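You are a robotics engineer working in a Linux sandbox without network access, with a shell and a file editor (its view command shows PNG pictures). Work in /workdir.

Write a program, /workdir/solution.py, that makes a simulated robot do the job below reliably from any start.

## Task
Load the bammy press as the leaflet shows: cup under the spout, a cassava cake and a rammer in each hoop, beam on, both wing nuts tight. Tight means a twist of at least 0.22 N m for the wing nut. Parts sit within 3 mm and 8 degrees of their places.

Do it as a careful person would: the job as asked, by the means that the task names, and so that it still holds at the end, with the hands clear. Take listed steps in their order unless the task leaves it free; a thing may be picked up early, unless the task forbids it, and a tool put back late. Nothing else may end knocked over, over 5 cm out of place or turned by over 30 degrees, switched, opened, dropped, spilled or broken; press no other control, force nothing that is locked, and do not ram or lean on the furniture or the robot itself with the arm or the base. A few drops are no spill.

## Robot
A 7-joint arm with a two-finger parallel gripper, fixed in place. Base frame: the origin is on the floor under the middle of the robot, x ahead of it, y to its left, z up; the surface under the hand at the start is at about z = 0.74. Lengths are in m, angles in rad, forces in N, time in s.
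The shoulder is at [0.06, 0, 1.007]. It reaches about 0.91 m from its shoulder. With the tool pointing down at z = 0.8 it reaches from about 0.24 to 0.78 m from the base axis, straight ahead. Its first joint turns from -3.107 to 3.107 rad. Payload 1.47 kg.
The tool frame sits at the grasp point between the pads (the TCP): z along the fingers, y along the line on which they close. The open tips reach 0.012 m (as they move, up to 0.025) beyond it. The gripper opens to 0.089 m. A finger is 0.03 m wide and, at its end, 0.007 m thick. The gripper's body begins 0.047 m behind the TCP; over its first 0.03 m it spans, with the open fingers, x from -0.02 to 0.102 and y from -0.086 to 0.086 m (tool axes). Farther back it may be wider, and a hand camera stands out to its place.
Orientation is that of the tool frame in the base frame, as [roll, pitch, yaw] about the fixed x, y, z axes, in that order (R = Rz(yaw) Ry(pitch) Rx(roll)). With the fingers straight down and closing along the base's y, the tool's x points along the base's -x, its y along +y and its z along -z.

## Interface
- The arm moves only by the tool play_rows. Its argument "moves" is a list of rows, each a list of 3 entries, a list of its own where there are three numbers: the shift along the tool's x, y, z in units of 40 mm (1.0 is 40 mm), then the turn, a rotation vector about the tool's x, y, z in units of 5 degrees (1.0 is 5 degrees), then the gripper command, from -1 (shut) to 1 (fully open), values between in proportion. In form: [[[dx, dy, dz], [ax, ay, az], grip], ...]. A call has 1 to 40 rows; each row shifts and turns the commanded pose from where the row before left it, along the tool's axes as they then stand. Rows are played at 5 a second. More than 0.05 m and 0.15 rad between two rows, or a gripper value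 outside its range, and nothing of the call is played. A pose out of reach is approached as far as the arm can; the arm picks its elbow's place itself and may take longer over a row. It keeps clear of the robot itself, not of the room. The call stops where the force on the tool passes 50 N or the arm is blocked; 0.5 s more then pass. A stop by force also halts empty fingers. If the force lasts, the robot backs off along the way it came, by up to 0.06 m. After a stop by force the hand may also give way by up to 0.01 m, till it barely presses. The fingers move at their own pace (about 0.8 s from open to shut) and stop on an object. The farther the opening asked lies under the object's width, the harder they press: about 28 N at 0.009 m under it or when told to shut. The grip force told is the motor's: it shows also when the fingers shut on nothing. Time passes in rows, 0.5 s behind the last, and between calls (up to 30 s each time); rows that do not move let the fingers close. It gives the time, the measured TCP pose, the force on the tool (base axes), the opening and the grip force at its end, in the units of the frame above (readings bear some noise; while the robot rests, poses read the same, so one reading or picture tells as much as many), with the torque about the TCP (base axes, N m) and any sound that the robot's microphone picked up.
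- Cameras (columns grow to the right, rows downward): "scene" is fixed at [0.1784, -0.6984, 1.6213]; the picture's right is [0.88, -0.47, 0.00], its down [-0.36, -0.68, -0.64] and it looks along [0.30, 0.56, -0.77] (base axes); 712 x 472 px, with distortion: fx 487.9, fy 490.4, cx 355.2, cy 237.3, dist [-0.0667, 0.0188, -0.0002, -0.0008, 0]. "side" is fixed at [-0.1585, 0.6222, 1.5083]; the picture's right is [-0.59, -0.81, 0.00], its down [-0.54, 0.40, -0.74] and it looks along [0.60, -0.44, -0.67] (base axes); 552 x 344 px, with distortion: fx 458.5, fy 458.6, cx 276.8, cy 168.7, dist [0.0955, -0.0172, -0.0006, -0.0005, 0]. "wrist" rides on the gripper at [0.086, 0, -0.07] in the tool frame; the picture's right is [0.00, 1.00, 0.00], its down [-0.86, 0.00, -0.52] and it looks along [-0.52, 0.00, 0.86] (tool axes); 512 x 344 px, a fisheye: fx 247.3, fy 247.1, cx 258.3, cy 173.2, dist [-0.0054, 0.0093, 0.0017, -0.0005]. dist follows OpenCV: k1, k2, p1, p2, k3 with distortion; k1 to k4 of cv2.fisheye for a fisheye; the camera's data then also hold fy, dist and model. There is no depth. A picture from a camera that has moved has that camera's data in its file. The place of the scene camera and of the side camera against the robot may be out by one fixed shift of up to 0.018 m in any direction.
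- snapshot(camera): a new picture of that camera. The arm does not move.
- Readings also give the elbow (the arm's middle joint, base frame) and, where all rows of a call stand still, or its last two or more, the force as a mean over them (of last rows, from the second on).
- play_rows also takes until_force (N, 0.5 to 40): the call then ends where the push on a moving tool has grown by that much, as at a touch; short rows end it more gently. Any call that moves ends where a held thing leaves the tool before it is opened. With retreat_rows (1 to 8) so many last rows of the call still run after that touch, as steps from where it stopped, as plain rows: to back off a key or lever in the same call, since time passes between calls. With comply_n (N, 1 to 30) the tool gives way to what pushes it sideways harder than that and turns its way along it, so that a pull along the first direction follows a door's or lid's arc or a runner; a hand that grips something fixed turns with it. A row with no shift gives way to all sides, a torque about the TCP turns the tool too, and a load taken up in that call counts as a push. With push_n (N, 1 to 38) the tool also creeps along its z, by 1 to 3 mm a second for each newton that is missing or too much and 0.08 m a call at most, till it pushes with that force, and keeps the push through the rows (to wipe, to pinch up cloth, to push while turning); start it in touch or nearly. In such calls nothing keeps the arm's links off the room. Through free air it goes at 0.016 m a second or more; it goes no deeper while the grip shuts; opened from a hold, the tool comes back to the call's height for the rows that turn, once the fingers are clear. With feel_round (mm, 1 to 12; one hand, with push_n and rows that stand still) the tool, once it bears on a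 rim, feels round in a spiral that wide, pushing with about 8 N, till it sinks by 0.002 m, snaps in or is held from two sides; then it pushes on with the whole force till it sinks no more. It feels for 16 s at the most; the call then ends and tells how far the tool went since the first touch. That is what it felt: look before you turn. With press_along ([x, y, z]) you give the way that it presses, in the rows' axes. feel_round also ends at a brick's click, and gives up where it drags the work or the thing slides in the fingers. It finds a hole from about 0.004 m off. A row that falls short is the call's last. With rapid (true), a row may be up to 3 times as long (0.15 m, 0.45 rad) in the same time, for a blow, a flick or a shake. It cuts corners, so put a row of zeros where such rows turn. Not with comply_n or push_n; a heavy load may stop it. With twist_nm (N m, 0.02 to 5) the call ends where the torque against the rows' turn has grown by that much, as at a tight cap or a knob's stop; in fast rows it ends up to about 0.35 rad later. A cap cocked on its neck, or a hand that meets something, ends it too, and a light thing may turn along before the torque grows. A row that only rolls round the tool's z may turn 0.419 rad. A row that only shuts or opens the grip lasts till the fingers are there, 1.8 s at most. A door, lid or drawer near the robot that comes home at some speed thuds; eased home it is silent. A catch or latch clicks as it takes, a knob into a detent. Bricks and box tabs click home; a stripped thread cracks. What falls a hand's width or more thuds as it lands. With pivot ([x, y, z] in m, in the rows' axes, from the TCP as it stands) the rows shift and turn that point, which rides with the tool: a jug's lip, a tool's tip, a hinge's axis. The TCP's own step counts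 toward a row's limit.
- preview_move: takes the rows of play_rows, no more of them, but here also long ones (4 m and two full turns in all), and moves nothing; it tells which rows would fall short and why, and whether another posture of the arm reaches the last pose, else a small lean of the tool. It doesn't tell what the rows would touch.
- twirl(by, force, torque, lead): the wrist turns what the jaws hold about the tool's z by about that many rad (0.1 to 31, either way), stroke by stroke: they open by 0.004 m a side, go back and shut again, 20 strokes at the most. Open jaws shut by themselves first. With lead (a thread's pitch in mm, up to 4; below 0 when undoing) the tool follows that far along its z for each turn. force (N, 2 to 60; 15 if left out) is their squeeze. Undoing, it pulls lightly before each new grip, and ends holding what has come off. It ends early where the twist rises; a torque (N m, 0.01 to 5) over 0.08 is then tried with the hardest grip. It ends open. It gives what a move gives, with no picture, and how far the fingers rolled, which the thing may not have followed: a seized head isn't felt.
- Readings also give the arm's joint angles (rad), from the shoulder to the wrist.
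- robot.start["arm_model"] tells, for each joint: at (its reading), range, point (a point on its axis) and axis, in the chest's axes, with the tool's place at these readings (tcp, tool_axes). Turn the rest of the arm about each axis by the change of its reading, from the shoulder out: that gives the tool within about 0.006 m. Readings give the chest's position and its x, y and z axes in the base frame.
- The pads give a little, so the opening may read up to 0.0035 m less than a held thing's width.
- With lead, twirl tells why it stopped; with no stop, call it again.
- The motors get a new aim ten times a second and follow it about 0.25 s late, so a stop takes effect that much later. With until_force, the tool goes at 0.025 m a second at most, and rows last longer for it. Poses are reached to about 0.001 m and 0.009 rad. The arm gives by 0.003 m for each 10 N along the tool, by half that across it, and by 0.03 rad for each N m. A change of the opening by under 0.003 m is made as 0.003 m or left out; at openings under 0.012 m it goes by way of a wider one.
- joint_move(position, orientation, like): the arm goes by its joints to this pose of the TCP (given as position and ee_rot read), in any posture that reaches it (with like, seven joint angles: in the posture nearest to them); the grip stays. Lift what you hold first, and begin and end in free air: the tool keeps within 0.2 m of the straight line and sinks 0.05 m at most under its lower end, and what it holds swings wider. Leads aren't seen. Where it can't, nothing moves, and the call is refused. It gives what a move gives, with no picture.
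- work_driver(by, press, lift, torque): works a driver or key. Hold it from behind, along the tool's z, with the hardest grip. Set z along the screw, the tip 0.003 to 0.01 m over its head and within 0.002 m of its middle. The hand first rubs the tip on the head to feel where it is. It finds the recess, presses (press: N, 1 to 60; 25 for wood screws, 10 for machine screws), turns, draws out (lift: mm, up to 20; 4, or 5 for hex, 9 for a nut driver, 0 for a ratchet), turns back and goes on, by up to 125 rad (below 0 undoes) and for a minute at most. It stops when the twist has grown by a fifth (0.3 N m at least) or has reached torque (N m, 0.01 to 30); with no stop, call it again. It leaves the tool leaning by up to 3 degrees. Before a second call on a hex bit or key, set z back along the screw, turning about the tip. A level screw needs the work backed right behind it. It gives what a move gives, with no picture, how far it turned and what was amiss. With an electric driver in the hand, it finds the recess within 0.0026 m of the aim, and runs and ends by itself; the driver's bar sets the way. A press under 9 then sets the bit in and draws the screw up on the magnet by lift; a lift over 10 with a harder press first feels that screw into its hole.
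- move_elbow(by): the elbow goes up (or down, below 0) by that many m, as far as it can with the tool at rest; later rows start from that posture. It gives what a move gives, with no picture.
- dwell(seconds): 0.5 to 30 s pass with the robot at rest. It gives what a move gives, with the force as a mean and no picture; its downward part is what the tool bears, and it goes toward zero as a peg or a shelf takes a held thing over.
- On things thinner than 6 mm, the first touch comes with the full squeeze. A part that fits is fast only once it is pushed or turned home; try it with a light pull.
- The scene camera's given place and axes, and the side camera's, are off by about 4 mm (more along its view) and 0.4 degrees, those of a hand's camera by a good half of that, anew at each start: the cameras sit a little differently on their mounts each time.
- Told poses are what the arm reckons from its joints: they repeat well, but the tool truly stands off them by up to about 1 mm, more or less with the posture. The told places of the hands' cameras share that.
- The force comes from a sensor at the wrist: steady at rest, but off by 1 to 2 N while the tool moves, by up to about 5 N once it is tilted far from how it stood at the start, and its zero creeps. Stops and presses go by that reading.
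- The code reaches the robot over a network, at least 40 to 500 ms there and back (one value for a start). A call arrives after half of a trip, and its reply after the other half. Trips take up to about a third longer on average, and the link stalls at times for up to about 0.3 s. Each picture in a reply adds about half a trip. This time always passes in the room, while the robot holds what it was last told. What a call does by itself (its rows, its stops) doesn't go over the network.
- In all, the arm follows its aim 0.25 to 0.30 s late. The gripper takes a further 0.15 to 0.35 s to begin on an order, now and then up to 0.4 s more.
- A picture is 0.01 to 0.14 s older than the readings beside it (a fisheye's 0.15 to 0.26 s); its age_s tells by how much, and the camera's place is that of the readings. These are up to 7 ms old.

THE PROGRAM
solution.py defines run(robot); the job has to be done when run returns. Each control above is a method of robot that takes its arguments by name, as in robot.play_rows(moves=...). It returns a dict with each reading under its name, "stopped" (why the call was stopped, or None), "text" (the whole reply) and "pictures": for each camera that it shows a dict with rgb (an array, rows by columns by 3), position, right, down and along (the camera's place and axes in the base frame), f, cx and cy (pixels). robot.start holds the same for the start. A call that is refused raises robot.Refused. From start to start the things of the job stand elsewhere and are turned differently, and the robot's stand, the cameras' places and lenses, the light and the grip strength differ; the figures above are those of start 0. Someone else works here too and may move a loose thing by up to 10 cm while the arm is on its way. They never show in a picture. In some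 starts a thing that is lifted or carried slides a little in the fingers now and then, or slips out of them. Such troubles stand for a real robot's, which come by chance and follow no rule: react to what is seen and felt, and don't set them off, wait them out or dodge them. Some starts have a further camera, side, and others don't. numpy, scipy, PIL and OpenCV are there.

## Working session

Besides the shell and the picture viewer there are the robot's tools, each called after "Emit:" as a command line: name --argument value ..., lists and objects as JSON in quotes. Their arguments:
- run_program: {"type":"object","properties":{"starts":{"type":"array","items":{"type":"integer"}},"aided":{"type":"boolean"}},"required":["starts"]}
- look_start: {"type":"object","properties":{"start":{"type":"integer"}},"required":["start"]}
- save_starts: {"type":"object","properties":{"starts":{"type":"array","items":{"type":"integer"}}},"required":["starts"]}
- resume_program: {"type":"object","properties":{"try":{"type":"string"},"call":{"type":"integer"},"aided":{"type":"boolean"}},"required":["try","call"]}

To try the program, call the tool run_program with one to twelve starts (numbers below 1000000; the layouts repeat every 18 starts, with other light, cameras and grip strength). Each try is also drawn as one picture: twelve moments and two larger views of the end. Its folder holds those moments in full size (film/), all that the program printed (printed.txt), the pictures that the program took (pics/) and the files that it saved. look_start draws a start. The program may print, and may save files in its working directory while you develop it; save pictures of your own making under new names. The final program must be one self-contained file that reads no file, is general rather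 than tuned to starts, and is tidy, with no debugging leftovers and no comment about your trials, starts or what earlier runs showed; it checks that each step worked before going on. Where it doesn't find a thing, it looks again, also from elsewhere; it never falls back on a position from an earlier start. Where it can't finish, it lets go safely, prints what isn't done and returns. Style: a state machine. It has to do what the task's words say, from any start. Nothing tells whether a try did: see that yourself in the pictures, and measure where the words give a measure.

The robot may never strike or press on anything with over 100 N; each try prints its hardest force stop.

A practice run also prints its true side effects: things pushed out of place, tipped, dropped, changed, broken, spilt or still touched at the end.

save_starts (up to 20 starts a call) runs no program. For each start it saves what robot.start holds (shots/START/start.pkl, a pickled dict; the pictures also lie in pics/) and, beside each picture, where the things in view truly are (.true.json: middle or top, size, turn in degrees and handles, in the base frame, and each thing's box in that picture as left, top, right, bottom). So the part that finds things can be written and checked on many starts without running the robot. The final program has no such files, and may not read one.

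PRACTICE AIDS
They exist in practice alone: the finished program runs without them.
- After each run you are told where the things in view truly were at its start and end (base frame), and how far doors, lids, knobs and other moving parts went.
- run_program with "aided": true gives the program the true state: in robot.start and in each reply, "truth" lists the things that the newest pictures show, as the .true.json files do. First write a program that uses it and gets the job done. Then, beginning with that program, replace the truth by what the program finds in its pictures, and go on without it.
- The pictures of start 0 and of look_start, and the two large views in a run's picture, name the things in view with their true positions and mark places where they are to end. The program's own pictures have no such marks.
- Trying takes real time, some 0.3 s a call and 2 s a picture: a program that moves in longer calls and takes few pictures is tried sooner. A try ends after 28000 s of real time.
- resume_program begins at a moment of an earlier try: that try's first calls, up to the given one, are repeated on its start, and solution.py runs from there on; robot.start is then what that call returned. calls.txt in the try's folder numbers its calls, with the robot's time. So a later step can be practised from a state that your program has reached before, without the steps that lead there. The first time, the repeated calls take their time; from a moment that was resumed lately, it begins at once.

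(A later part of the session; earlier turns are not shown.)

```bash
cd /workdir/dev; sed -n 290,560p job.py
```

```text
        if self.world.settle([view], self.thing).edges < 0.25:
            return State.SEARCH
        found = self.world.settle(self.sights + [view], self.thing)
        moved = np.linalg.norm(found.middle - self.thing.middle)
        self.replace(found)
        if found.edges < 0.25 or moved > 0.006:
            return State.LOCATE
        return State.TAKE if self.plan_grasp() else State.MAKE_ROOM

    def make_room(self):
        """The fingers do not get at the thing: turn to the nearest loose thing first."""
        neighbours = [t for t in self.world.near(self.thing.middle, self.thing, self.thing.kind.shape.size + 0.06) if t in self.world.loose]
        if not neighbours:
            raise Setback(f"no way to take the {self.thing.kind.name}")
        neighbours.sort(key=lambda t: self.world.clearance(t.kind.shape, t.pose, [self.thing], 0.2))
        self.thing = neighbours[self.slot.tries // 4 % len(neighbours)]
        return State.LOCATE

    def take(self):
        rig, grasp, kind = self.rig, self.grasp, self.thing.kind
        if apart(rig.aim, shifted(grasp.tool, UP * Planner.HOVER))[1] > 0.2:
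            self.travel(shifted(grasp.tool, UP * Planner.HOVER))
        rig.jaws(grasp.opening)
        rig.follow([shifted(grasp.tool, UP * Planner.HOVER)], 0.02)
        if rig.creep(grasp.tool, 0.004, until_force=4) and rig.pose[2, 3] > grasp.tool[2, 3] + 0.005:
            raise Setback("the fingers met something on the way down")
        for opening in (grasp.width - 0.005, grasp.width - 0.007) if kind is CAKE else [0.0]:
            rig.jaws(opening)
            if kind is CAKE:
                rig.wait_for_jaws()
            if self.holding():
                break
            rig.jaws(grasp.opening)
        else:
            raise Setback(f"the fingers missed the {kind.name}")
        self.hold = inv(rig.pose) @ self.thing.pose
        self.hold[1, 3] = grasp.hold[1, 3]
        self.replace(None)
        self.rise(Planner.HOVER)
        if not self.direct:
            return State.SET_ASIDE
        self.check_hold()
        return State.BRING

    def set_aside(self):
        """Stand the held thing on a free place, as upright as the hand can."""
        planner, rig = self.planner, self.rig
        for _, lean in planner.outcomes(self.thing.kind, self.hold):
            tool = planner.set_down(self.thing, self.hold, self.grasp.width, lean)
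            if tool is not None:
                break
        else:
            raise Setback("no free place to set it down")
        self.travel(shifted(tool, UP * 0.025))
        rig.creep(tool, 0.002, until_force=3)
        self.let_go(0.008)
        self.rise(Planner.HOVER)
        kind, R = self.thing.kind, at_rest(self.thing.kind, self.thing.pose[:3, :3])[0]
        self.replace(Thing(kind, resting(kind, R, [*self.thing.middle[:2], self.world.table])))
        return State.LOCATE if kind is self.slot.kind else State.CHOOSE

    def bring(self):
        option = self.planner.delivery(self.slot, self.goal(self.slot), self.hold, self.grasp.width)
        if option is None:
            return State.SET_ASIDE
        self.target = option[1]
        self.travel(shifted(self.target @ inv(self.hold), UP * (self.slot.entry + 0.02)))
        return State.INSERT

    def aim_for(self, pose):
        """The aim that brings the held thing to this pose, allowing for how the arm missed its last aim."""
        return pose @ inv(self.hold) @ inv(blend(self.rig.aim, self.rig.pose, 0.6)) @ self.rig.aim

    def insert(self):
        """Lower the thing into its slot; where it meets a rim, try again a little to one side."""
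        rig, slot = self.rig, self.slot
        for nudge in [(0, 0), (0, 0), (0, 1), (0, -1), (1, 0), (-1, 0), (1, 1), (-1, -1), (1, -1), (-1, 1)]:
            self.check_hold()
            if apart(rig.pose @ self.hold, self.target)[1] > 0.05:
                option = self.planner.delivery(slot, self.goal(slot), self.hold, self.grasp.width)
                if option is None:
                    break
                self.target = option[1]
                self.travel(shifted(self.target @ inv(self.hold), UP * (slot.entry + 0.02)))
                self.check_hold()
            seat = self.aim_for(self.target @ frame(p=(nudge[0] * 0.0009, nudge[1] * 0.0009, 0)))
            rig.follow([shifted(seat, UP * (slot.entry + 0.005))], 0.01)
            inside = max(slot.bottom, slot.entry - 0.008)
            stopped = rig.creep(shifted(seat, UP * inside), 0.0015, until_force=slot.force)
            if slot.kind is NUT:
                return State.START_THREAD
            if slot.kind.long and not stopped:
                return State.EASE_DOWN
            if not stopped and inside > slot.bottom:
                rig.creep(shifted(seat, UP * slot.bottom), 0.0025, until_force=slot.force)
            if rig.pose[2, 3] - seat[2, 3] - max(slot.bottom, 0) < (0.0025 if slot.kind in (HOOP, CUP) else 0.004):
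                self.let_go(0.004)
                self.rise(0.03)
                return State.LEVEL if slot.kind is CAKE else State.VERIFY
            rig.follow([shifted(seat, UP * (slot.entry + 0.012))], 0.01)
        self.rise(0.02)
        return State.SET_ASIDE

    def ease_down(self):
        """The rods thicken below their threads and a hole may catch there: waggle the part past, and see that it stays level."""
        rig, slot = self.rig, self.slot
        step = ROD_STEP - slot.at[2]
        for attempt in range(6):
            seat = self.aim_for(self.target)
            rig.creep(shifted(seat, UP * (step + 0.002)), 0.002, until_force=15)
            strokes = [about_z(attempt + 1.2 * (i // 4))[:, 0] * (0.0017 if i % 4 < 2 else -0.0017) for i in range(32)] + [np.zeros(3)]
            rig.play([shifted(seat, stroke + UP * (step + 0.002 - 0.0065 * i / 32)) for i, stroke in enumerate(strokes)])
            if slot.kind is BEAM:
                rig.creep(shifted(seat, UP * slot.bottom), 0.001, until_force=slot.force)
            self.check_hold()
            if abs((rig.pose @ self.hold)[2, 0]) < 0.009:
                if slot.kind is BOARD:
                    rig.creep(shifted(self.aim_for(self.target), UP * slot.bottom), 0.0025, until_force=slot.force)
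                if (rig.pose @ self.hold)[2, 3] - self.target[2, 3] < 0.004:
                    self.let_go(0.004)
                    self.rise(max(0.03, slot.entry))
                    return State.VERIFY
        raise Setback(f"the {slot.kind.name} does not go down the rods")

    def level(self):
        """Reach into the hoop with shut fingers, to just above a flat cake; pat a cocked one down all round."""
        rig, goal = self.rig, self.goal(self.slot)
        along = heading(goal[:3, 0])
        side = along if math.cos(along - self.planner.outward(goal[:3, 3])) > 0 else along + np.pi
        middle = frame(hand(side), goal[:3, 3] + UP * (CAKE.height + 0.002 + fingertip(0.0)))
        rig.jaws(0.0)
        for attempt, (x, y) in enumerate([(0, 0), (0, 7), (0, 0), (0, -7), (0, 0), (4, 0), (0, 0), (-4, 0), (0, 0)]):
            low = middle @ frame(p=(x / 1000, y / 1000, 0))
            self.travel(shifted(low, UP * 0.025))
            cocked = rig.creep(low, 0.001 if attempt else 0.0015, until_force=3.5)
            rig.follow([shifted(low, UP * 0.025)], 0.02)
            if not cocked and x == y == 0:
                self.thing = Thing(CAKE, goal)
                return State.VERIFY
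        raise Setback("the cake does not lie flat")

    def start_thread(self):
        """Turn the nut once round under a light push; a light pull then tells whether the thread has it."""
        rig = self.rig
        angle = 2.6 - rig.wrist
        count = math.ceil(angle / 0.13)
        rig.play([rig.aim @ self.hold @ frame(about_z(-angle * (i + 1) / count)) @ inv(self.hold) for i in range(count)], push_n=4)
        rig.aim = seated = rig.pose
        if not rig.creep(shifted(seated, UP * 0.006), 0.001, until_force=7):
            self.rise(0.015)
            self.slot.tries += 1
            return State.SET_ASIDE if self.slot.tries % 3 == 0 else State.BRING
        rig.creep(seated, 0.002)
        self.let_go(0.006)
        return State.TIGHTEN

    def tighten(self):
        """Half-turn strokes by the flats of the wings until the twist rises, then small steps to a firm twist."""
        rig, goal = self.rig, self.goal(self.slot)
        wings, height = heading(self.thing.pose[:3, 0]), self.thing.pose[2, 3] - goal[2, 3]
        outward, misses = self.planner.outward(goal[:3, 3]), 0
        if apart(rig.aim, goal)[0] > 0.06:
            rig.jaws(0.056)
            self.travel(frame(hand(outward - (outward - wings + 2.8) % np.pi + 2.8), goal[:3, 3] + UP * 0.07))
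        for _ in range(30):
            wrist = (outward - wings + 2.8) % np.pi - 2.8
            rig.roll(wrist - (outward - heading(rig.aim[:3, 0]) + np.pi) % (2 * np.pi) + np.pi, 0.4)
            rig.aim = rig.pose
            start = frame(hand(outward - wrist), goal[:3, 3] + UP * (max(height, 0) + 0.0135 + fingertip(0.0044)))
            rig.creep(start, 0.004)
            idle = rig.wait()["torque"][2]
            rig.jaws(0.0)
            if not 0.002 < rig.width < 0.008:
                height, misses = height + (0.003 if rig.width > 0.005 else -0.003), misses + 1
                rig.jaws(0.056)
                if misses > 3:
                    raise Setback("the wings are not between the fingers")
                continue
            angle = 1.5 - wrist
            sink = PITCH * angle / (2 * np.pi)
            if rig.creep(shifted(start, -UP * sink) @ frame(about_z(angle / 2)), 1, twist_nm=0.13) or \
                    rig.creep(shifted(start, -UP * sink) @ frame(about_z(angle)), 1, twist_nm=0.13):
                twists = [0.0]
                while len(twists) < 16 and min(twists[-2:]) < FIRM_TWIST:
                    rig.roll(0.04, 0.1)
                    twists.append(rig.reading["torque"][2] - idle)
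                if min(twists[-2:]) >= FIRM_TWIST:
                    print(f"wing nut turned to {twists[-1]:.2f} N m")
                    self.thing = Thing(NUT, frame(about_z(heading(rig.pose[:3, 0])), goal[:3, 3]))
                    rig.jaws(0.056)
                    self.rise(0.04)
                    return State.VERIFY
            wings, height = heading(rig.pose[:3, 0]), max(0.0, height - sink)
            self.thing = Thing(NUT, frame(about_z(wings), goal[:3, 3] + UP * height))
            rig.jaws(0.056)
        raise Setback("the wing nut does not come tight")

    def verify(self):
        world, slot, goal = self.world, self.slot, self.goal(self.slot)
        placed = Thing(slot.kind, frame(about_z(heading(self.thing.pose[:3, 0])), goal[:3, 3]))
        world.placed.append(placed)
        try:
            view = self.look_at(placed.middle, 0.27 if slot.kind.long else 0.2)
        finally:
            world.placed.remove(placed)
        screens = [slot.base.thing] if slot.kind is RAMMER else [world.press]
        found = placed if slot.kind is CAKE else sharpen([view], placed, (0.003, 0.003, 0.0003, 0, 0, 0.02), screens)
        seen = shows_cake(view, goal[:3, 3] + UP * CAKE.height) if slot.kind is CAKE else found.score > slot.kind.doubtful
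        if not seen or apart(found.pose, placed.pose)[0] > 0.003:
            print(f"the {slot.kind.name} is not in its place")
            return State.SEARCH
        slot.thing = found
        world.placed.append(found)
        print(f"{slot.kind.name} in place")
        return State.CHOOSE

    def recover(self):
        """After a setback: free the hand, rise, and look for the thing again."""
        rig = self.rig
        self.setbacks += 1
        if self.setbacks > 2 * MOST_TRIES:
            return State.FINISH
        rig.wait()
        rig.aim = rig.pose
        if self.slot is None:
            return State.SURVEY
        self.slot.setbacks += 1
        lifted, gripping = self.hold is not None, rig.width > 0.003 and rig.reading["finger_force"] > 0.8
        if lifted and gripping:
            return State.SET_ASIDE
        if lifted:
            self.let_go(0.008)
        elif gripping:
            rig.jaws(min(WIDE, max(0.056, rig.width + 0.01)))
        self.rise(np.clip(self.world.table + 0.2 - rig.aim[2, 3], 0.03, 0.06))
        if lifted:
            return State.SEARCH
        return State.LOCATE if self.slot.setbacks % 2 else State.SURVEY

    def finish(self):
        rig = self.rig
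        undone = [slot.kind.name for slot in self.slots if slot.thing is None]
        print("not done: " + ", ".join(undone) if undone else "the press is loaded")
        if self.hold is not None:
            with suppress(Setback):
                rig.creep(shifted(rig.aim, UP * (self.world.table - rig.aim[2, 3])), 0.003, until_force=3)
            self.let_go(0.008)
            self.rise(0.05)
        if self.planner is not None:
            self.look_at(self.world.press.middle, 0.35, lean=0.8)
        return State.DONE


def run(robot):
    Job(robot).run()
```

```bash
cd /workdir/dev; cat vision.py world.py
```

```text
class Camera:
    """What is learnt about the wrist camera: how it sits on its mount, and how it renders grey."""

    def __init__(self):
        self.mount, self.grey = np.eye(4), np.zeros(3, np.float32)


def log_colours(rgb):
    logs = np.log(cv2.GaussianBlur(rgb.astype(np.float32), (0, 0), 0.9) + 4)
    return np.stack([logs[..., 0] - logs[..., 1], logs[..., 1] - logs[..., 2], logs[..., 1]], -1)


def edge_field(image):
    """Edge strength (saturating at 1) times the cosine and sine of twice the edge's normal angle."""
    gx, gy = (cv2.Sobel(image, cv2.CV_32F, *order) / 8 for order in ((1, 0), (0, 1)))
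    field = np.stack([(gx * gx - gy * gy).sum(2), 2 * (gx * gy).sum(2)], -1)
    return field / (np.linalg.norm(field, axis=2, keepdims=True) + 40)


def sample(grid, uv):
    u = np.clip(np.rint(uv[..., 0]), 0, grid.shape[1] - 1).astype(int)
    v = np.clip(np.rint(uv[..., 1]), 0, grid.shape[0] - 1).astype(int)
    return grid[v, u]


class View:
    """One picture of the wrist camera."""

    def __init__(self, picture, width, camera):
        self.picture, self.camera = picture, camera
        axes = np.c_[picture["right"], picture["down"], picture["along"]]
        self.told = frame(Rotation.from_matrix(axes).as_matrix(), picture["position"])
        self.tool = self.told @ inv(CAMERA)
        self.image = cv2.GaussianBlur(picture["rgb"].astype(np.float32), (0, 0), 0.6)
        self.colours = log_colours(picture["rgb"])
        solids = hand_shape(round(width, 3)).solids
        self.width, self.free, self.free_of_palm = width, self._free_of(solids[:7]), self._free_of(solids[6:7])
        self.cache, self.unclaimed = {}, np.full(self.free.shape, np.inf)

    def without(self, things):
        """This view with the outlines of known things rubbed out, so that they are not taken for something else."""
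        blank = np.ones(self.free.shape, np.uint8)
        for thing in things:
            points, uv, normals = self.outline(thing.kind.shape, thing.pose)
            length = thing.kind.shape.pitch * self.picture["f"] / np.linalg.norm(points - self.eye, axis=1, keepdims=True)
            half = normals[:, ::-1] * [1, -1] * length / 2
            cv2.polylines(blank, list(np.rint(np.stack([uv - half, uv + half], 1)).astype(np.int32)), False, 0)
        view = copy(self)
        view.cache, view.unclaimed = {}, cv2.distanceTransform(blank, cv2.DIST_L2, 3)
        return view

    @property
    def pose(self):
        return self.told @ self.camera.mount

    @property
    def eye(self):
        return self.pose[:3, 3]

    def project(self, points):
        p, k = self.picture, self.picture["dist"]
        local = carry(inv(self.pose), points)
        radius = np.hypot(local[..., 0], local[..., 1]) + 1e-12
        angle = np.minimum(np.arctan2(radius, local[..., 2]), 1.5)
        a2 = angle * angle
        scale = angle * (1 + a2 * (k[0] + a2 * (k[1] + a2 * (k[2] + a2 * k[3])))) / radius
        return local[..., :2] * scale[..., None] * [p["f"], p["fy"]] + [p["cx"], p["cy"]]

    def _free_of(self, solids):
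        p = self.picture
        v, u = np.indices(self.image.shape[:2])
        blocked = (np.hypot(u - p["cx"], v - p["cy"]) > 1.02 * p["f"]).astype(np.uint8)
        for _, _, corners in solids:
            between = (corners[:, None] + corners[None]).reshape(-1, 3) / 2
            uv = self.project(carry(self.tool, between))
            cv2.fillConvexPoly(blocked, cv2.convexHull(np.rint(uv).astype(np.int32)), 1)
        blocked[[0, -1]], blocked[:, [0, -1]] = 1, 1
        return cv2.dilate(blocked, np.ones((7, 7), np.uint8)) == 0

    def likeness(self, tint):
        if tint not in self.cache:
            off = ((self.colours - self.camera.grey)[..., :2] - tint[:2]) / tint[2:]
            self.cache[tint] = np.exp(-0.25 * (off ** 2).sum(2) ** 2 / 2).astype(np.float32)
        return self.cache[tint]

    def edges(self, zoom):
        """The edge field of the picture shrunk by `zoom`, at full size."""
        if zoom not in self.cache:
            small = cv2.resize(self.image, None, fx=1 / zoom, fy=1 / zoom, interpolation=cv2.INTER_AREA)
            field = cv2.resize(cv2.GaussianBlur(edge_field(small), (0, 0), 0.6), self.image.shape[1::-1])
            self.cache[zoom] = field * (self.unclaimed > 0.5 + zoom)[..., None]
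        return self.cache[zoom]

    def shows(self, points, screens=()):
        uv = self.project(points)
        between_fingers = np.abs((points - self.tool[:3, 3]) @ self.tool[:3, 1]) < self.width / 2 + 0.001
        shown = sample(self.free, uv) | between_fingers & sample(self.free_of_palm, uv)
        for thing in screens:
            back = inv(thing.pose)
            shown[shown] = ~thing.kind.shape.hides(carry(back, self.eye), carry(back, points[shown]), 0.0005)
        return shown

    def outline(self, shape, pose, screens=()):
        """The outline points in sight, their pixels, and the outline's normals in the picture."""
        eye = carry(inv(pose), self.eye)
        points = shape.contour(eye)
        sight = (eye - points) / np.linalg.norm(eye - points, axis=1, keepdims=True)
        keep = ~shape.hides(eye, points) & (np.abs((sight * shape.tangents).sum(1)) < 0.97)
        points, tangents = carry(pose, points[keep]), shape.tangents[keep] @ pose[:3, :3].T
        keep = self.shows(points, screens)
        uv = self.project(points[keep])
        along = self.project(points[keep] + 1e-4 * tangents[keep]) - uv
        along /= np.linalg.norm(along, axis=1, keepdims=True) + 1e-12
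        return points[keep], uv, along[:, ::-1] * [1, -1]

    def nearest_edges(self, uv, normals, reach):
        """For each outline pixel: how far along its normal the best edge lies, and how much to trust it."""
        steps = np.arange(-reach - 1.5, reach + 1.51, 0.5)
        profile = 0
        for aside in (-1.2, 0, 1.2):
            at = uv[:, None] + steps[:, None] * normals[:, None] + aside * (normals[:, ::-1] * [1, -1])[:, None]
            profile = profile + cv2.remap(self.image, at.astype(np.float32), None, cv2.INTER_CUBIC) / 3
        slope = np.linalg.norm(profile[:, 2:] - profile[:, :-2], axis=2)
        before, here, after, steps = slope[:, :-2], slope[:, 1:-1], slope[:, 2:], steps[2:-2]
        merit = np.where((here >= before) & (here > after), here, 0) * np.exp(-(steps / reach) ** 2)
        best = np.arange(len(uv)), merit.argmax(1)
        offset = steps[best[1]] + 0.25 * (before - after)[best] / np.minimum((before - 2 * here + after)[best], -1e-6)
        return offset, np.clip((here[best] - 3) / 18, 0, 1) * (merit[best] > 0)


FLAT, HERE = (0.01, 0.01, 0, 0, 0, 0.2), np.zeros((1, 3))


def twist(x):
    return frame(turn(x[3:]), x[:3])


def fit(views, thing, slack, screens=(), reaches=(3, 2, 1.5, 1.5), axes=np.eye(3), calibrate=False):
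    """Move a thing's outline onto the edges. `slack` is the spread allowed in shift and turn along `axes`."""
    camera, pose, middle = views[0].camera, thing.pose, thing.middle
    slack = np.r_[slack, np.array([0.004] * 3 + [0.007] * 3) * calibrate] + 1e-9
    pivot, x, mount = frame(axes, middle), np.zeros(12), camera.mount
    for reach in reaches:
        rows, offsets, trust = [], [], []
        for view in views:
            points, uv, normals = view.outline(thing.kind.shape, pose, screens)
            if len(points) == 0:
                continue
            pull = np.stack([((view.project(points + 1e-5 * e) - uv) * normals).sum(1) for e in np.eye(3)], 1) / 1e-5
            lens = view.pose[:3, :3]
            rows.append(np.hstack([pull @ axes, np.cross(points - middle, pull) @ axes,
                                   -pull @ lens, -np.cross(points - view.eye, pull) @ lens]))
            found = view.nearest_edges(uv, normals, reach)
            offsets.append(found[0])
            trust.append(found[1])
        if not rows:
            break
        J, offsets, trust, step = np.vstack(rows) * slack, np.concatenate(offsets), np.concatenate(trust), np.zeros(12)
        for i in range(8):
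            weight = trust / (1 + ((offsets - J @ step) / max(0.6, reach * 0.7 ** i)) ** 2) ** 2
            step = np.linalg.solve(J.T @ (J * weight[:, None]) + np.eye(12), J.T @ (weight * offsets) - x / slack)
        x += step * slack
        pose = pivot @ twist(x[:6]) @ inv(pivot) @ thing.pose
        if calibrate:
            camera.mount = mount @ twist(x[6:])
    edges = edge_scores(views, thing.kind, pose, HERE, screens, 0)[0]
    return Thing(thing.kind, pose, edges * colour_scores(views, thing.kind, pose, HERE, screens)[0], edges)


def nearness(view, points):
    return (0.3 / np.linalg.norm(points - view.eye, axis=-1)) ** 3


def colour_scores(views, kind, pose, shifts, screens=()):
    """For each shift of the pose: how well the pictures show the kind's tint there (0 to 1)."""
    skin, total, weights = carry(pose, kind.skin), 0.0, 1e-6
    for view in views:
        points = skin + shifts[:, None]
        weight = view.shows(points.reshape(-1, 3), screens).reshape(points.shape[:2]) * nearness(view, points[:, :1])
        total = total + (weight * sample(view.likeness(kind.tint), view.project(points))).sum(1)
        weights = weights + weight.sum(1)
    return total / weights


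def edge_scores(views, kind, pose, shifts, screens=(), blur=0.0016):
    """For each small shift of the pose: how well edges of every bearing follow the outline (up to 1), forgiving about `blur`."""
    total, weights, whole = np.zeros(len(shifts)), 1e-9, 0.0
    for view in views:
        points, _, normals = view.outline(kind.shape, pose, screens)
        if len(points) == 0:
            continue
        weight = nearness(view, points.mean(0))
        zoom = max(1.0, round(2 * blur * view.picture["f"] / np.linalg.norm(points.mean(0) - view.eye)) / 2)
        wanted = np.c_[normals[:, 0] ** 2 - normals[:, 1] ** 2, 2 * normals[:, 0] * normals[:, 1]]
        support = (sample(view.edges(zoom), view.project(points + shifts[:, None])) * wanted).sum(2)
        bearing = np.floor(np.arctan2(wanted[:, 1], wanted[:, 0]) * 2 / np.pi) % 4
        weakest = np.min([support[:, bearing == b].mean(1) for b in range(4) if (bearing == b).mean() > 0.1], 0)
        total += weight * len(points) * (support.mean(1) + weakest) / 2
        weights += weight * len(points)
        whole = max(whole, weight * 0.25 * len(kind.shape.points))
    return total / max(weights, whole)


def held_pose(view, kind, hold):
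    """Where the picture shows a thing to sit in the hand, given where it sat; None if it isn't there.

    Round things are squashed a little by the jaws, so their size tells nothing: they are only followed downward."""
    expected, axes = view.tool @ hold, view.tool[:3, :3]
    pivot = view.tool @ frame(p=(0, 0, fingertip(view.width) - 0.008))
    slides = lattice(np.arange(-8, 9) * 0.001 if kind.order else [0], [0], np.arange(-4, 15) * 0.001)
    shifts = slides[:, :1] * axes[:, 0] - slides[:, 2:] * UP
    doubt = 6 * np.linalg.norm(slides * [2, 0, 1], axis=1)
    guesses = []
    for pitch in np.arange(-6, 7) * (0.02 if kind.long else 0.06) if kind.order else [0]:
        pose = pivot @ frame(turn([0, pitch, 0])) @ inv(pivot) @ expected
        merit = edge_scores([view], kind, pose, shifts, (), 0.0008) - doubt - 0.4 * abs(pitch)
        guesses.append((merit.max(), shifted(pose, shifts[merit.argmax()]), pitch))
    merit, pose, pitch = max(guesses, key=lambda g: g[0])
    slack = (0.001, 0.0002, 0.0005, 0.0005, 0.03 if pitch else 0.003, 0.001) if kind.order else (0.0002, 0, 0.0001, 0, 0, 0)
    return inv(view.tool) @ fit([view], Thing(kind, pose), slack, (), (2, 1.5, 1.5), axes).pose if merit > 0.12 else None


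def blue_rim(views, thing):
    """How much bluer a tube's rim is than both grey and what lies next to it."""
    blues = []
    for view in views:
        inner, rim, outer = (sample(view.colours, view.project(carry(thing.pose, around(radius, [thing.kind.height]))))[:, 1]
                             for radius in (0.018, 0.0237, 0.03))
        blues += list(np.minimum(view.camera.grey[1], (inner + outer) / 2) - rim)
    return np.percentile(blues, 65)


def shows_cake(view, top):
    """Whether the inside of a hoop is pale at this point, as a cake is, and not dark and brown like the board below."""
    points = top + around(0.006, [0])
    red, _, light = np.median(sample(view.colours, view.project(points)), 0) - view.camera.grey
    steep = (view.eye - top)[2] > 0.8 * np.linalg.norm(view.eye - top)
    return steep and view.shows(points).all() and light - 5 * red > -1.0


def resting(kind, R, spot):
    """The pose, turned by R, with the middle over `spot` and the lowest corner at its height."""
    middle = R @ UP * kind.height / 2
    low = (kind.shape.corners @ R[2]).min()
    return frame(R, np.asarray(spot) - [middle[0], middle[1], low if abs(low) > 0.0012 else 0])


def at_rest(kind, R):
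    """The orientations near R in which a thing can lie still. A nut on its side may have rolled onto one wing."""
    tilt = min(kind.rests, key=lambda t: abs(np.radians(t) - math.acos(np.clip(R[2, 2], -1, 1))))
    if tilt % 180 == 0:
        return [Rotation.align_vectors([UP * np.sign(R[2, 2])], [R[:, 2]])[0].as_matrix() @ R]
    lying = about_z(heading(R[:, 2]) + np.pi / 2) @ turn([np.radians(tilt), 0, 0])
    return [lying @ about_z(roll) for roll in ((0, -0.31, 0.31) if kind is NUT and tilt == 90 else [0])]


def rest_turns(kind, tilts):
    turns = []
    for tilt in tilts:
        upright = tilt % 180 == 0
        span = 2 * np.pi / kind.order if upright and kind.order else 2 * np.pi
        step = min(0.3, 0.008 / np.abs(kind.shape.points).max())
        count = 1 if upright and not kind.order else math.ceil(span / max(step, 0.07))
        turns += [about_z(span * i / count) @ turn([np.radians(tilt), 0, 0]) for i in range(count)]
    return turns


def sweep(views, kind, spots, turns, screens=(), most=5):
    """The best places among `spots` for a thing of this kind, in any of these orientations."""
    views = [v for v in views if v.shows(spots).any()]
    lifted = spots + UP * min(kind.height, 0.02) / 2
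    likely = np.zeros(len(spots), bool)
    for view in views:
        uv = view.project(lifted)
        reach = int(0.012 * view.picture["f"] / (view.eye[2] - spots[0, 2])) * 2 + 1
        busy = cv2.blur(np.linalg.norm(view.edges(1.0), axis=2), (2 * reach, 2 * reach))
        tinted = cv2.blur(view.likeness(kind.tint), (reach, reach))
        likely |= sample(view.free, uv) & (sample(tinted, uv) > 0.2) & ((sample(busy, uv) > 0.15) | (kind is PRESS))
    spots = spots[likely]
    if len(spots) == 0:
        return []
    poses = [resting(kind, R, np.zeros(3)) for R in turns]
    colour = np.array([colour_scores(views, kind, pose, spots) for pose in poses])
    colour[colour < max(0.35, 0.8 * colour.max() if kind.long else 0)] = 0
    tiles = np.unique(np.floor(spots[:, :2] / 0.04), axis=0, return_inverse=True)[1].ravel()
    scores = np.zeros(colour.shape)
    for i, pose in enumerate(poses):
        for tile in np.unique(tiles[colour[i] > 0]):
            members = np.flatnonzero((tiles == tile) & (colour[i] > 0))
            centre = spots[members].mean(0)
            near = sorted((v for v in views if v.shows(centre[None] + UP * 0.02, screens)[0]), key=lambda v: -nearness(v, centre))
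            scores[i, members] = colour[i, members] * edge_scores(near[:3], kind, shifted(pose, centre), spots[members] - centre)
    found = []
    while len(found) < most and scores.max() > 0.12:
        i, j = np.unravel_index(scores.argmax(), scores.shape)
        found.append(Thing(kind, shifted(poses[i], spots[j]), scores[i, j]))
        scores[:, np.linalg.norm(spots - spots[j], axis=1) < 0.016] = 0
    return found


class TableMap:
    """The table from above, pieced together from the survey: where it is, and where it is bare."""

    STEP = 0.004

    def __init__(self, views, height):
        x, y = np.meshgrid(np.arange(-0.3, 1.05, self.STEP), np.arange(-1.0, 1.0, self.STEP))
        self.grid = np.stack([x, y, np.full(x.shape, height)], -1)
        colours, best = np.zeros(self.grid.shape), np.zeros(x.shape)
        for view in views:
            uv = view.project(self.grid)
            weight = sample(view.free, uv) * nearness(view, self.grid)
            colours[weight > best] = sample(view.colours, uv)[weight > best]
            best = np.maximum(best, weight)
        seen, grey = best > 0.08, np.array([0.0, 0.0, 5.0])
        for spread in (0.2, 0.1, 0.1):
            bare = seen & (np.linalg.norm(colours[..., :2] - grey[:2], axis=2) < spread) & (colours[..., 2] > grey[2] - 0.55)
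            grey = np.median(colours[bare], 0)
        self.grey = grey.astype(np.float32)
        greyish = seen & (np.linalg.norm(colours[..., :2] - grey[:2], axis=2) < 0.16) & (colours[..., 2] > grey[2] - 0.7)
        top = cv2.convexHull(cv2.findNonZero(cv2.morphologyEx(greyish.astype(np.uint8), cv2.MORPH_OPEN, np.ones((13, 13)))))
        self.table = cv2.dilate(cv2.fillConvexPoly(np.zeros(x.shape, np.uint8), top, 1), np.ones((9, 9))) > 0
        mat = seen & (colours[..., 0] - grey[0] < -0.2)
        self.off_mat = cv2.distanceTransform((~mat).astype(np.uint8), cv2.DIST_L2, 3) * self.STEP
        self.firm = np.zeros(x.shape, bool)

    def vouch(self, things):
        """Between things that stand on the table there is table."""
        cells = [(thing.middle - self.grid[0, 0])[:2] / self.STEP for thing in things]
        hull = cv2.convexHull(np.rint(cells).astype(np.int32))
        self.firm |= cv2.fillConvexPoly(np.zeros(self.firm.shape, np.uint8), hull, 1) > 0

    def spots(self, near=None, radius=None, step=1):
        spots = self.grid[::step, ::step][self.table[::step, ::step]]
        return spots if near is None else spots[np.linalg.norm(spots[:, :2] - near[:2], axis=1) < radius]


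def best_views(views, point, screens, count=3):
    return sorted((v for v in views if v.shows(point[None], screens)[0]), key=lambda v: -nearness(v, point))[:count]


def sharpen(views, thing, slack, screens=()):
    """Bring a rough find onto the edges: by a fine local search, then by fitting."""
    shifts = lattice(np.arange(-4, 5) * 0.001, np.arange(-4, 5) * 0.001, [0])
    scores = edge_scores(views, thing.kind, thing.pose, shifts, screens, 0.0008)
    reaches = (8, 6, 4, 3, 2, 1.5) if thing.kind.long else (3, 2, 1.5, 1.5)
    return fit(views, Thing(thing.kind, shifted(thing.pose, shifts[scores.argmax()])), slack, screens, reaches)


def gap(a, pose_a, b, pose_b, enough=0.05):
    """The distance between two shapes, or `enough` if it is more."""
    for one, other, T in ((a, b, inv(pose_b) @ pose_a), (b, a, inv(pose_a) @ pose_b)):
        points = carry(T, one.points)
        close = ((points > other.bounds[0] - enough) & (points < other.bounds[1] + enough)).all(1)
        if close.any():
            enough = min(enough, (other.distance(points[close]) - np.abs(one.radii[close])).min())
    return enough


class World:
    """What is known to stand where."""

    def __init__(self, table_map, press):
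        self.map, self.press, self.leaflet = table_map, press, None
        self.loose, self.placed = [], []

    @property
    def table(self):
        return self.press.pose[2, 3]

    def others(self, but=None):
        return [t for t in [self.press, self.leaflet, *self.placed, *self.loose] if t is not None and t is not but]

    def near(self, point, but=None, radius=0.09):
        return [t for t in self.others(but) if t.distance(point[None])[0] < radius]

    def floor(self, spots):
        """The spots, raised to the top of whatever part of the press lies there."""
        spots = np.c_[spots[:, :2], np.full(len(spots), self.table)]
        for thing in [self.press] + [t for t in self.placed if t.kind not in (CUP, HOOP)]:
            local = carry(inv(thing.pose), spots)
            for normals, offsets, corners in thing.kind.shape.solids:
                top = corners[:, 2].max()
                over = (np.c_[local[:, :2], np.full(len(local), top - 1e-4)] @ normals.T < offsets).all(1)
                spots[over, 2] = np.maximum(spots[over, 2], thing.pose[2, 3] + top)
        return spots

    def settle(self, views, thing, but=None):
        """Fit a loose thing with height and tilt free, then rest it on the table if it about lies there."""
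        screens = [t for t in self.near(thing.middle, but) if t.distance(thing.middle[None])[0] > 0.003]
        loose = sharpen(views, thing, (0.01, 0.01, 0.003, 0.1, 0.1, 0.3), screens)
        spot = [*loose.middle[:2], self.table]
        flats = [fit(views, Thing(thing.kind, resting(thing.kind, R, spot)), FLAT, screens) for R in at_rest(thing.kind, loose.pose[:3, :3])]
        best = max(flats + [loose], key=lambda t: t.edges * (0.93 if t is loose else 1))
        if best.kind is CUP:
            best.score *= 0.7 if best.tilt > 2.6 else np.clip(blue_rim(views, best) / 0.07, 0.3, 1)
        elif best.kind is HOOP:
            best.score *= np.clip(2 - blue_rim(views, best) / 0.06, 0.3, 1)
        elif best.kind is BOARD:
            ways = [best.pose, best.pose @ frame(about_z(np.pi))]
            best.pose = max(ways, key=lambda pose: edge_scores(views, BOARD, pose, HERE, screens, 0)[0])
        return best

    def detect(self, views, kind, spots, tilts, count, but=None):
        """Up to `count` things of a kind among the spots, where nothing else is known to be."""
        known = [t for t in self.loose + self.placed if t is not but and (t in self.loose or t.kind is kind)]
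        for thing in known + [self.leaflet]:
            spots = spots[thing.distance(spots + UP * 0.006) > 0.003]
        screens, found = [self.press, self.leaflet], []
        views = [view.without([self.press] + self.placed) for view in views]
        for tilt in tilts:
            for rough in sweep(views, kind, spots, rest_turns(kind, [tilt]), screens, count + 4):
                shown = best_views(views, rough.middle + UP * 0.012, screens)
                if shown:
                    found.append(self.settle(shown, rough, but))
        kept = []
        for thing in sorted(found, key=lambda t: -t.score * (1 - t.tilt / 25)):
            possible = kind.order or self.clearance(kind.shape, thing.pose, screens) > -0.004
            if possible and thing.score > kind.doubtful and all(t.distance(thing.middle[None])[0] > 0.004 for t in kept + known):
                kept.append(thing)
        return kept[:count]

    def clearance(self, shape, pose, things, enough=0.05):
        for thing in things:
            if np.linalg.norm(thing.pose[:3, 3] - pose[:3, 3]) < thing.kind.shape.size + shape.size + enough:
                enough = gap(shape, pose, thing.kind.shape, thing.pose, enough)
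        return enough

    def above_table(self, shape, pose):
        return (shape.corners @ pose[2, :3]).min() + pose[2, 3] - self.table
```

```bash
cd /workdir/dev; cat x_rec.py lib.py x_t.py x_l.py tr.sh odd.sh ed.py x_resume.py; ls ../runs | tail -30
```

```text
import pickle, time, traceback
np.set_printoptions(suppress=True,linewidth=200,precision=2)
TRACE=[]
def note(*a): TRACE.append(' '.join(str(x) for x in a))
class Rec:
    def __init__(s,robot): s.robot=robot; s.start=robot.start; s.Refused=robot.Refused; s.log=[]; s.truth=[]; s.last=robot.start; s.npic=0
    def __getattr__(s,name):
        def call(**kw):
            try: r=getattr(s.robot,name)(**kw)
            except s.Refused as e: s.log.append((name,kw,str(e))); raise
            k=dict(r); k.pop('text',None)
            if r.get('pictures'): s.npic+=1
            s.truth=r.get('truth') or s.truth
            s.log.append((name,kw,k)); s.last=r
            extra={a:r[a] for a in r if any(w in a for w in('sound','hear','reach','short')) }
            if extra: note('      !',extra)
            return r
        return call
def mm(x): return (np.asarray(x)*1000).round(1)
def dpose(a,b): return '%s mm %s deg'%(mm(a[:3,3]-b[:3,3]),np.degrees(Rotation.from_matrix(a[:3,:3]@b[:3,:3].T).as_rotvec()).round(1))
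def desc(job,t):
    s='%s %s tilt %.0f sc %.2f'%(t.kind.name,mm(t.middle),np.degrees(t.tilt),t.score)
    T=[(np.linalg.norm(np.array(x['centre'])-t.middle),x) for x in job.robot.truth if t.kind.name.split()[-1] in x['name']]
    if T:
        x=min(T,key=lambda a:a[0])[1]; s+=' | true-est %s tilt %s'%(mm(x['centre']+job.rig.offset-t.middle-(t.pose[:3,1]*-0.0145 if t.kind is BOARD else 0)),x['tilt'])
    return s
def instrument(job):
    rec=job.robot
    def wrap(name):
        f=getattr(job,name)
        def g():
            t0=time.process_time(); n0=len(rec.log)
            try: out=f()
            except Exception as e: note('%d p%d %s !! %s'%(n0,rec.npic,name,e)); raise
            s=''
            if name in('locate','approach','search'): s=desc(job,job.thing)
            if name=='approach' and job.grasp: s+=' style %s cost %.1f direct %s'%(job.grasp.style,job.grasp.cost,job.direct)
            if name=='take': s='w %s f %s'%(job.rig.width,job.rig.reading['finger_force'])
            if name=='verify' and job.slot.thing: s=desc(job,job.slot.thing)+' off goal %s'%mm(job.slot.thing.pose[:3,3]-job.goal(job.slot)[:3,3])
            if name=='calibrate' and job.world: s='press %s sc %.2f mount %s offset %s leaflet %s %.2f'%(mm(job.world.press.pose[:3,3]),job.world.press.score,dpose(job.rig.camera.mount,np.eye(4)),mm(job.rig.offset),dpose(inv(job.world.press.pose)@job.world.leaflet.pose,np.eye(4)),job.world.leaflet.score)
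            if name=='take_stock': s=' '.join('%s:%.2f%s'%(t.kind.name[-4:],t.score,'/%.0f'%np.degrees(t.tilt) if t.tilt>0.01 else '') for t in job.world.loose)
            if name not in('choose','bring') or out.name not in('LOCATE','INSERT'): note('%d p%d %s->%s %.0fs %s'%(n0,rec.npic,name,out.name,time.process_time()-t0,s))
            return out
        setattr(job,name,g)
    for st in State:
        if st.name!='DONE': wrap(st.name.lower())
    hp=globals()['held_pose']
    def held(view,kind,hold):
        h=hp(view,kind,hold)
        if h is not None:
            t=fit([view],Thing(job.thing.kind,view.tool@h),(0,)*6); note('    p%d hold moved'%rec.npic,dpose(h,job.hold),'e%.2f'%t.edges,desc(job,t)[len(t.kind.name):].split('tilt',1)[1])
        return h
    globals()['held_pose']=held
    cr=job.rig.creep
    def creep(tool,step,**kw):
        r=cr(tool,step,**kw)
        if r: note('    stop',kw,'short by',mm(job.rig.pose[2,3]-tool[2,3]),'F',job.rig.reading['wrist_force'],'M',job.rig.reading['torque'])
        return r
    job.rig.creep=creep
import builtins
def print(*a): note('  >',*a)
def run(robot):
    rec=Rec(robot); job=Job(rec); instrument(job)
    try: job.run()
    except Exception: note(traceback.format_exc()); builtins.print(traceback.format_exc()[-600:])
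    open('trace.txt','w').write('\n'.join(TRACE)+'\n')
    pickle.dump((robot.start,rec.log),open('log.pkl','wb'))
    builtins.print([t for t in TRACE if t.startswith('  >')][-1:])
import sys,os,pickle,time; sys.path.insert(0,'/workdir')
from tools import montage
for _m in ('head','geom','shape','models','vision','world','plan','rig','job'):
    if os.path.exists(f'/workdir/dev/{_m}.py'): exec(compile(open(f'/workdir/dev/{_m}.py').read(),_m+'.py','exec'))
np.set_printoptions(suppress=True,linewidth=170,precision=4)
def load(s,run='014'):
    L=pickle.load(open(f'/workdir/runs/{run}_start{s}/log.pkl','rb')); T={}
    for l in L:
        for t in l['truth'] or []: T[(t['name'],tuple(t['centre']))]=t
    return [l for l in L if l['cam']=='wrist'],list(T.values())
def draw(view,things,k=1,pad=None,screens=(),mask=False):
    im=view.picture['rgb'][:,:,::-1].copy()
    if mask: im[cv2.morphologyEx(view.free.astype(np.uint8),cv2.MORPH_GRADIENT,np.ones((2,2),np.uint8))>0]=(255,0,255)
    uv=np.vstack([np.zeros((0,2))]+[view.outline(t.kind.shape,t.pose,[s for s in screens if s is not t])[1] for t in things]); l=t=0
    if pad is not None and len(uv):
        l,t=np.maximum(uv.min(0).astype(int)-pad,0); r,b=uv.max(0).astype(int)+pad; im=im[t:b,l:r]
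    im=cv2.resize(im,None,fx=k,fy=k,interpolation=cv2.INTER_CUBIC)
    for u in uv: cv2.circle(im,tuple(np.round((u-[l,t]+0.5)*k-0.5).astype(int).tolist()),1 if k>3 else 0,(0,255,0),-1)
    return im
def runlog(run):
    start,log=pickle.load(open(f'/workdir/runs/{run}/log.pkl','rb'))
    pics=[None]; w=start['width']
    for n,(name,kw,r) in enumerate(log):
        if isinstance(r,dict):
            w=r.get('width',w)
            if r.get('pictures'): pics.append(dict(n=n,pic=r['pictures']['wrist'],width=w,truth=r.get('truth'),reading=r))
    return start,log,pics
def label(im,s):
    im=np.ascontiguousarray(im); cv2.putText(im,str(s),(3,14),0,0.5,(0,0,0),3); cv2.putText(im,str(s),(3,14),0,0.5,(0,255,255),1); return im
def show(run,idx,box=None,k=1,cols=3):
    pics=runlog(run)[2]; ims=[]
    for i in idx:
        im=pics[i]['pic']['rgb'][:,:,::-1]
        if box: im=im[box[1]:box[3],box[0]:box[2]]
        ims.append(label(cv2.resize(im,None,fx=k,fy=k,interpolation=cv2.INTER_CUBIC),i))
    montage(ims,cols,'/workdir/v/a.png')
def views_of(run):
    start,log,pics=runlog(run); cam=Camera()
    V=[None]+[View(p['pic'],p['width'],cam) for p in pics[1:19]]
    tm=TableMap(V[1:12],TABLE); cam.grey=tm.grey
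    finds=[sharpen(best_views(V[1:12],t.middle,(),4),t,FLAT) for t in sweep(V[1:12],PRESS,tm.spots(step=2),rest_turns(PRESS,[0]))]
    press=max(finds,key=lambda t:t.score)
    press=fit(V[12:19],press,(0.01,0.01,0.002,0,0,0.03),(),(10,8,6,4,3,2,1.5,1.5),calibrate=True)
    get=lru_cache(None)(lambda i: View(pics[i]['pic'],pics[i]['width'],cam))
    return get,pics,World(tm,press),log
def true_near(p,name,point):
    return min((t for t in p['truth'] if name in t['name']),key=lambda t:np.linalg.norm(np.array(t['centre'])-point))
def fitdims(build,d0,obs,reaches=(3,2,1.5,1.5,1.5),fixed=()):
    """obs: list of [views,pose,slack6,screens]; returns dims and poses"""
    names=[k for k in d0 if k not in fixed]; d=dict(d0); xs=[np.zeros(6) for o in obs]
    def P(o,x):
        piv=frame(p=o[1][:3,3]); return piv@twist(x)@inv(piv)@o[1]
    for reach in reaches:
        S=build(**d); Sd=[build(**{**d,k:d[k]+1e-5}) for k in names]; rows=[];off=[];tr=[]
        for n,(o,x) in enumerate(zip(obs,xs)):
            pose=P(o,x)
            for v in o[0]:
                eye=carry(inv(pose),v.eye); pts=S.contour(eye); keep=~S.hides(eye,pts); keep[keep]=v.shows(carry(pose,pts[keep]),o[3])
                if not keep.any(): continue
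                _,uv,nn=v.outline(S,pose,o[3]); J=np.zeros((len(uv),len(names)+6*len(obs)))
                for j,s in enumerate(Sd):
                    if len(s.points)!=len(S.points): raise Exception('count changed '+names[j])
                    J[:,j]=((v.project(carry(pose,s.contour(eye)[keep]))-uv)*nn).sum(1)/1e-5
                for j in range(6): J[:,len(names)+6*n+j]=((v.project(carry(P(o,x+1e-5*np.eye(6)[j]),pts[keep]))-uv)*nn).sum(1)/1e-5
                a,b=v.nearest_edges(uv,nn,reach); rows.append(J); off.append(a); tr.append(b)
        slack=np.r_[[0.002]*len(names),np.concatenate([o[2] for o in obs])]+1e-9
        J=np.vstack(rows)*slack; off=np.concatenate(off); tr=np.concatenate(tr); x0=np.r_[np.zeros(len(names)),np.concatenate(xs)]/slack; st=0*slack
        for i in range(8):
            w=tr/(1+((off-J@st)/max(0.6,reach*0.7**i))**2)**2; H=J.T@(J*w[:,None])+np.eye(len(slack)); st=np.linalg.solve(H,J.T@(w*off)-x0)
        st=st*slack
        for j,k in enumerate(names): d[k]+=st[j]
        xs=[x+st[len(names)+6*n:][:6] for n,x in enumerate(xs)]
    sd=np.sqrt(np.diag(np.linalg.inv(H)))*slack*0.5
    print('inl %.3f'%(w.sum()/tr.sum()),' '.join('%s=%.2f(%.2f)'%(k,d[k]*1000,sd[j]*1000) for j,k in enumerate(names)))
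    return d,[P(o,x) for o,x in zip(obs,xs)]
class Stop(BaseException): pass
class Replay:
    class Refused(Exception): pass
    def __init__(s,start,log,upto): s.start,s.log,s.i,s.upto=start,log,0,upto
    def __getattr__(s,name):
        def call(**kw):
            if s.i>=s.upto: raise Stop()
            n,k,r=s.log[s.i]; s.i+=1; assert n==name,(s.i-1,n,name)
            if isinstance(r,str): raise s.Refused(r)
            return r
        return call
def replay(run,upto):
    """State of the run's own program just before call `upto`, moved into the current classes."""
    import types,io,contextlib
    cache=f'/workdir/runs/{run}/state{upto}.pkl'
    start,log,pics=runlog(run)
    if not os.path.exists(cache):
        src=open(f'/workdir/runs/{run}/solution.py').read().split('import pickle, time')[0]
        m=types.ModuleType('old'); sys.modules['old']=m; exec(src,m.__dict__)
        job=m.Job(Replay(start,log,upto))
        try:
            with contextlib.redirect_stdout(io.StringIO()): job.run()
        except Stop: pass
        job.robot=job.rig.robot=None
        for v in job.views+job.sights: v.cache={}
        class P(pickle.Pickler):
            def persistent_id(s,o): return o.name if isinstance(o,m.Kind) else None
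        P(open(cache,'wb')).dump(job)
    class U(pickle.Unpickler):
        def find_class(s,mod,name): return globals()[name] if mod=='old' else super().find_class(mod,name)
        def persistent_load(s,name): return next(k for k in globals().values() if isinstance(k,Kind) and k.name==name)
    return U(open(cache,'rb')).load(),log,pics
from lib import *
job,log,pics=replay('020_start3',384)
t=job.thing; w=job.world; P=job.planner
print(carry(inv(w.press.pose),t.middle),np.degrees(heading(t.pose[:3,2])),np.degrees(P.outward(t.middle)))
G=P.grasps(t)
for g in G: print(g.style,round(g.cost,1),[(round(c,1),round(np.degrees(l))) for c,l in P.outcomes(NUT,g.hold)])
montage([draw(job.sights[0],[t],1.5)],1,'/workdir/v/a.png')
from lib import *
run,a,b,what=sys.argv[1],int(sys.argv[2]),int(sys.argv[3]),sys.argv[4]
start,log,pics=runlog(run)
for n in range(a,b):
    name,kw,r=log[n]
    if isinstance(r,str): print(n,r); continue
    if 'position' not in r: continue
    c=sorted([t for t in r.get('truth') or [] if what in t['name']],key=lambda t:np.linalg.norm(np.array(t['centre'])-r['position']))[:1]
    print(n,name[:5],len(kw.get('moves',[])),*r['position'],'q7',r['joint angles'][6],'w',r['width'],'F',*r['wrist_force'],'Mz',r['torque'][2],(r.get('stopped') or '')[8:34],*[(*t['centre'],int(t['yaw']),t['tilt']) for t in c])
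# tr.sh RUN [from-call] [lines] : the trace from a call on, without the routine lines
awk -v f=${2:-0} '/^[0-9]/{n=$1} n>=f' /workdir/runs/$1/trace.txt | grep -v '  > .* in place\|^  > [a-z_]*: ' | sed 's/  */ /g; s/\[ /[/g; s/ 0s / /; s/true-est/t/; s/hold moved/hm/; s/until_force/uf/; s/ M \[.*//' | cut -c1-150 | head -n ${3:-40}
# odd.sh RUN... : the unusual lines
for r in "$@"; do echo "== $r"; grep -a '!!\|->SEARCH\|->SURVEY\|not in its\|insert->SET\|MAKE_ROOM\|thread->[BS]\|Trace\|heard' /workdir/runs/$r/trace.txt | grep -v 'recover->' | sed 's/  */ /g; s/\[ /[/g; s/true-est/t/' | cut -c1-120 | head -n ${N:-7}; done
def sub(f,a,b):
    f='/workdir/dev/'+f; s=open(f).read(); assert s.count(a)==1,(f,s.count(a),a); open(f,'w').write(s.replace(a,b))
def between(f,a,z,b):
    f='/workdir/dev/'+f; s=open(f).read(); assert s.count(a)==1,(f,s.count(a),a); i=s.index(a); j=s.index(z,i+1) if z else len(s); open(f,'w').write(s[:i]+b+s[j:])
"""x_resume.py RUN LOGINDEX STATE [python run on job] : solution.py that goes on from that moment"""
from lib import *
import lzma,base64,io
run,upto,state=sys.argv[1],int(sys.argv[2]),sys.argv[3]
job,log,pics=replay(run,upto)
job.views=[]; job.sights=[]; job.rig.reading=None; job.world.map.grid=None
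class P(pickle.Pickler):
    def persistent_id(s,o): return o.name if isinstance(o,Kind) else None
b=io.BytesIO(); P(b).dump(job)
os.system('sh build.sh')
s=open('../solution.py').read()
s=s.replace("    rec=Rec(robot); job=Job(rec); instrument(job)\n","""    import lzma,base64,io
    class U(pickle.Unpickler):
        def find_class(s,mod,name): return globals()[name] if mod in('lib','__main__') else super().find_class(mod,name)
        def persistent_load(s,name): return next(k for k in globals().values() if isinstance(k,Kind) and k.name==name)
    rec=Rec(robot); job=U(io.BytesIO(lzma.decompress(base64.b64decode(%r)))).load()
    job.robot=job.rig.robot=rec; job.rig.reading=robot.start
    if 'position' not in robot.start or robot.start['position'] is None: job.rig.wait()
    x, y = np.meshgrid(np.arange(-0.3, 1.05, 0.004), np.arange(-1.0, 1.0, 0.004)); job.world.map.grid=np.stack([x, y, np.full(x.shape, TABLE)], -1)
    %s
    pickle.dump(%r,open('from.pkl','wb'))
    instrument(job)
"""%(base64.b64encode(lzma.compress(b.getvalue())).decode(),sys.argv[4] if len(sys.argv)>4 else '',(run,upto))).replace("        state = State.SURVEY\n        while","        state = State.%s\n        while"%state)
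open('../solution.py','w').write(s)
print('call',sum(not isinstance(r,str) for _,_,r in log[:upto]),len(s))
020_start0
020_start1
020_start10
020_start11
020_start12
020_start13
020_start15
020_start16
020_start17
020_start2
020_start3
020_start4
021_start1
021_start11
021_start15
021_start16
021_start17
022_start0
022_start11
022_start17
023_start11
024_start1
024_start11
024_start15
025_start11
025_start15
025_start17
026_start11
026_start15
026_start17
```

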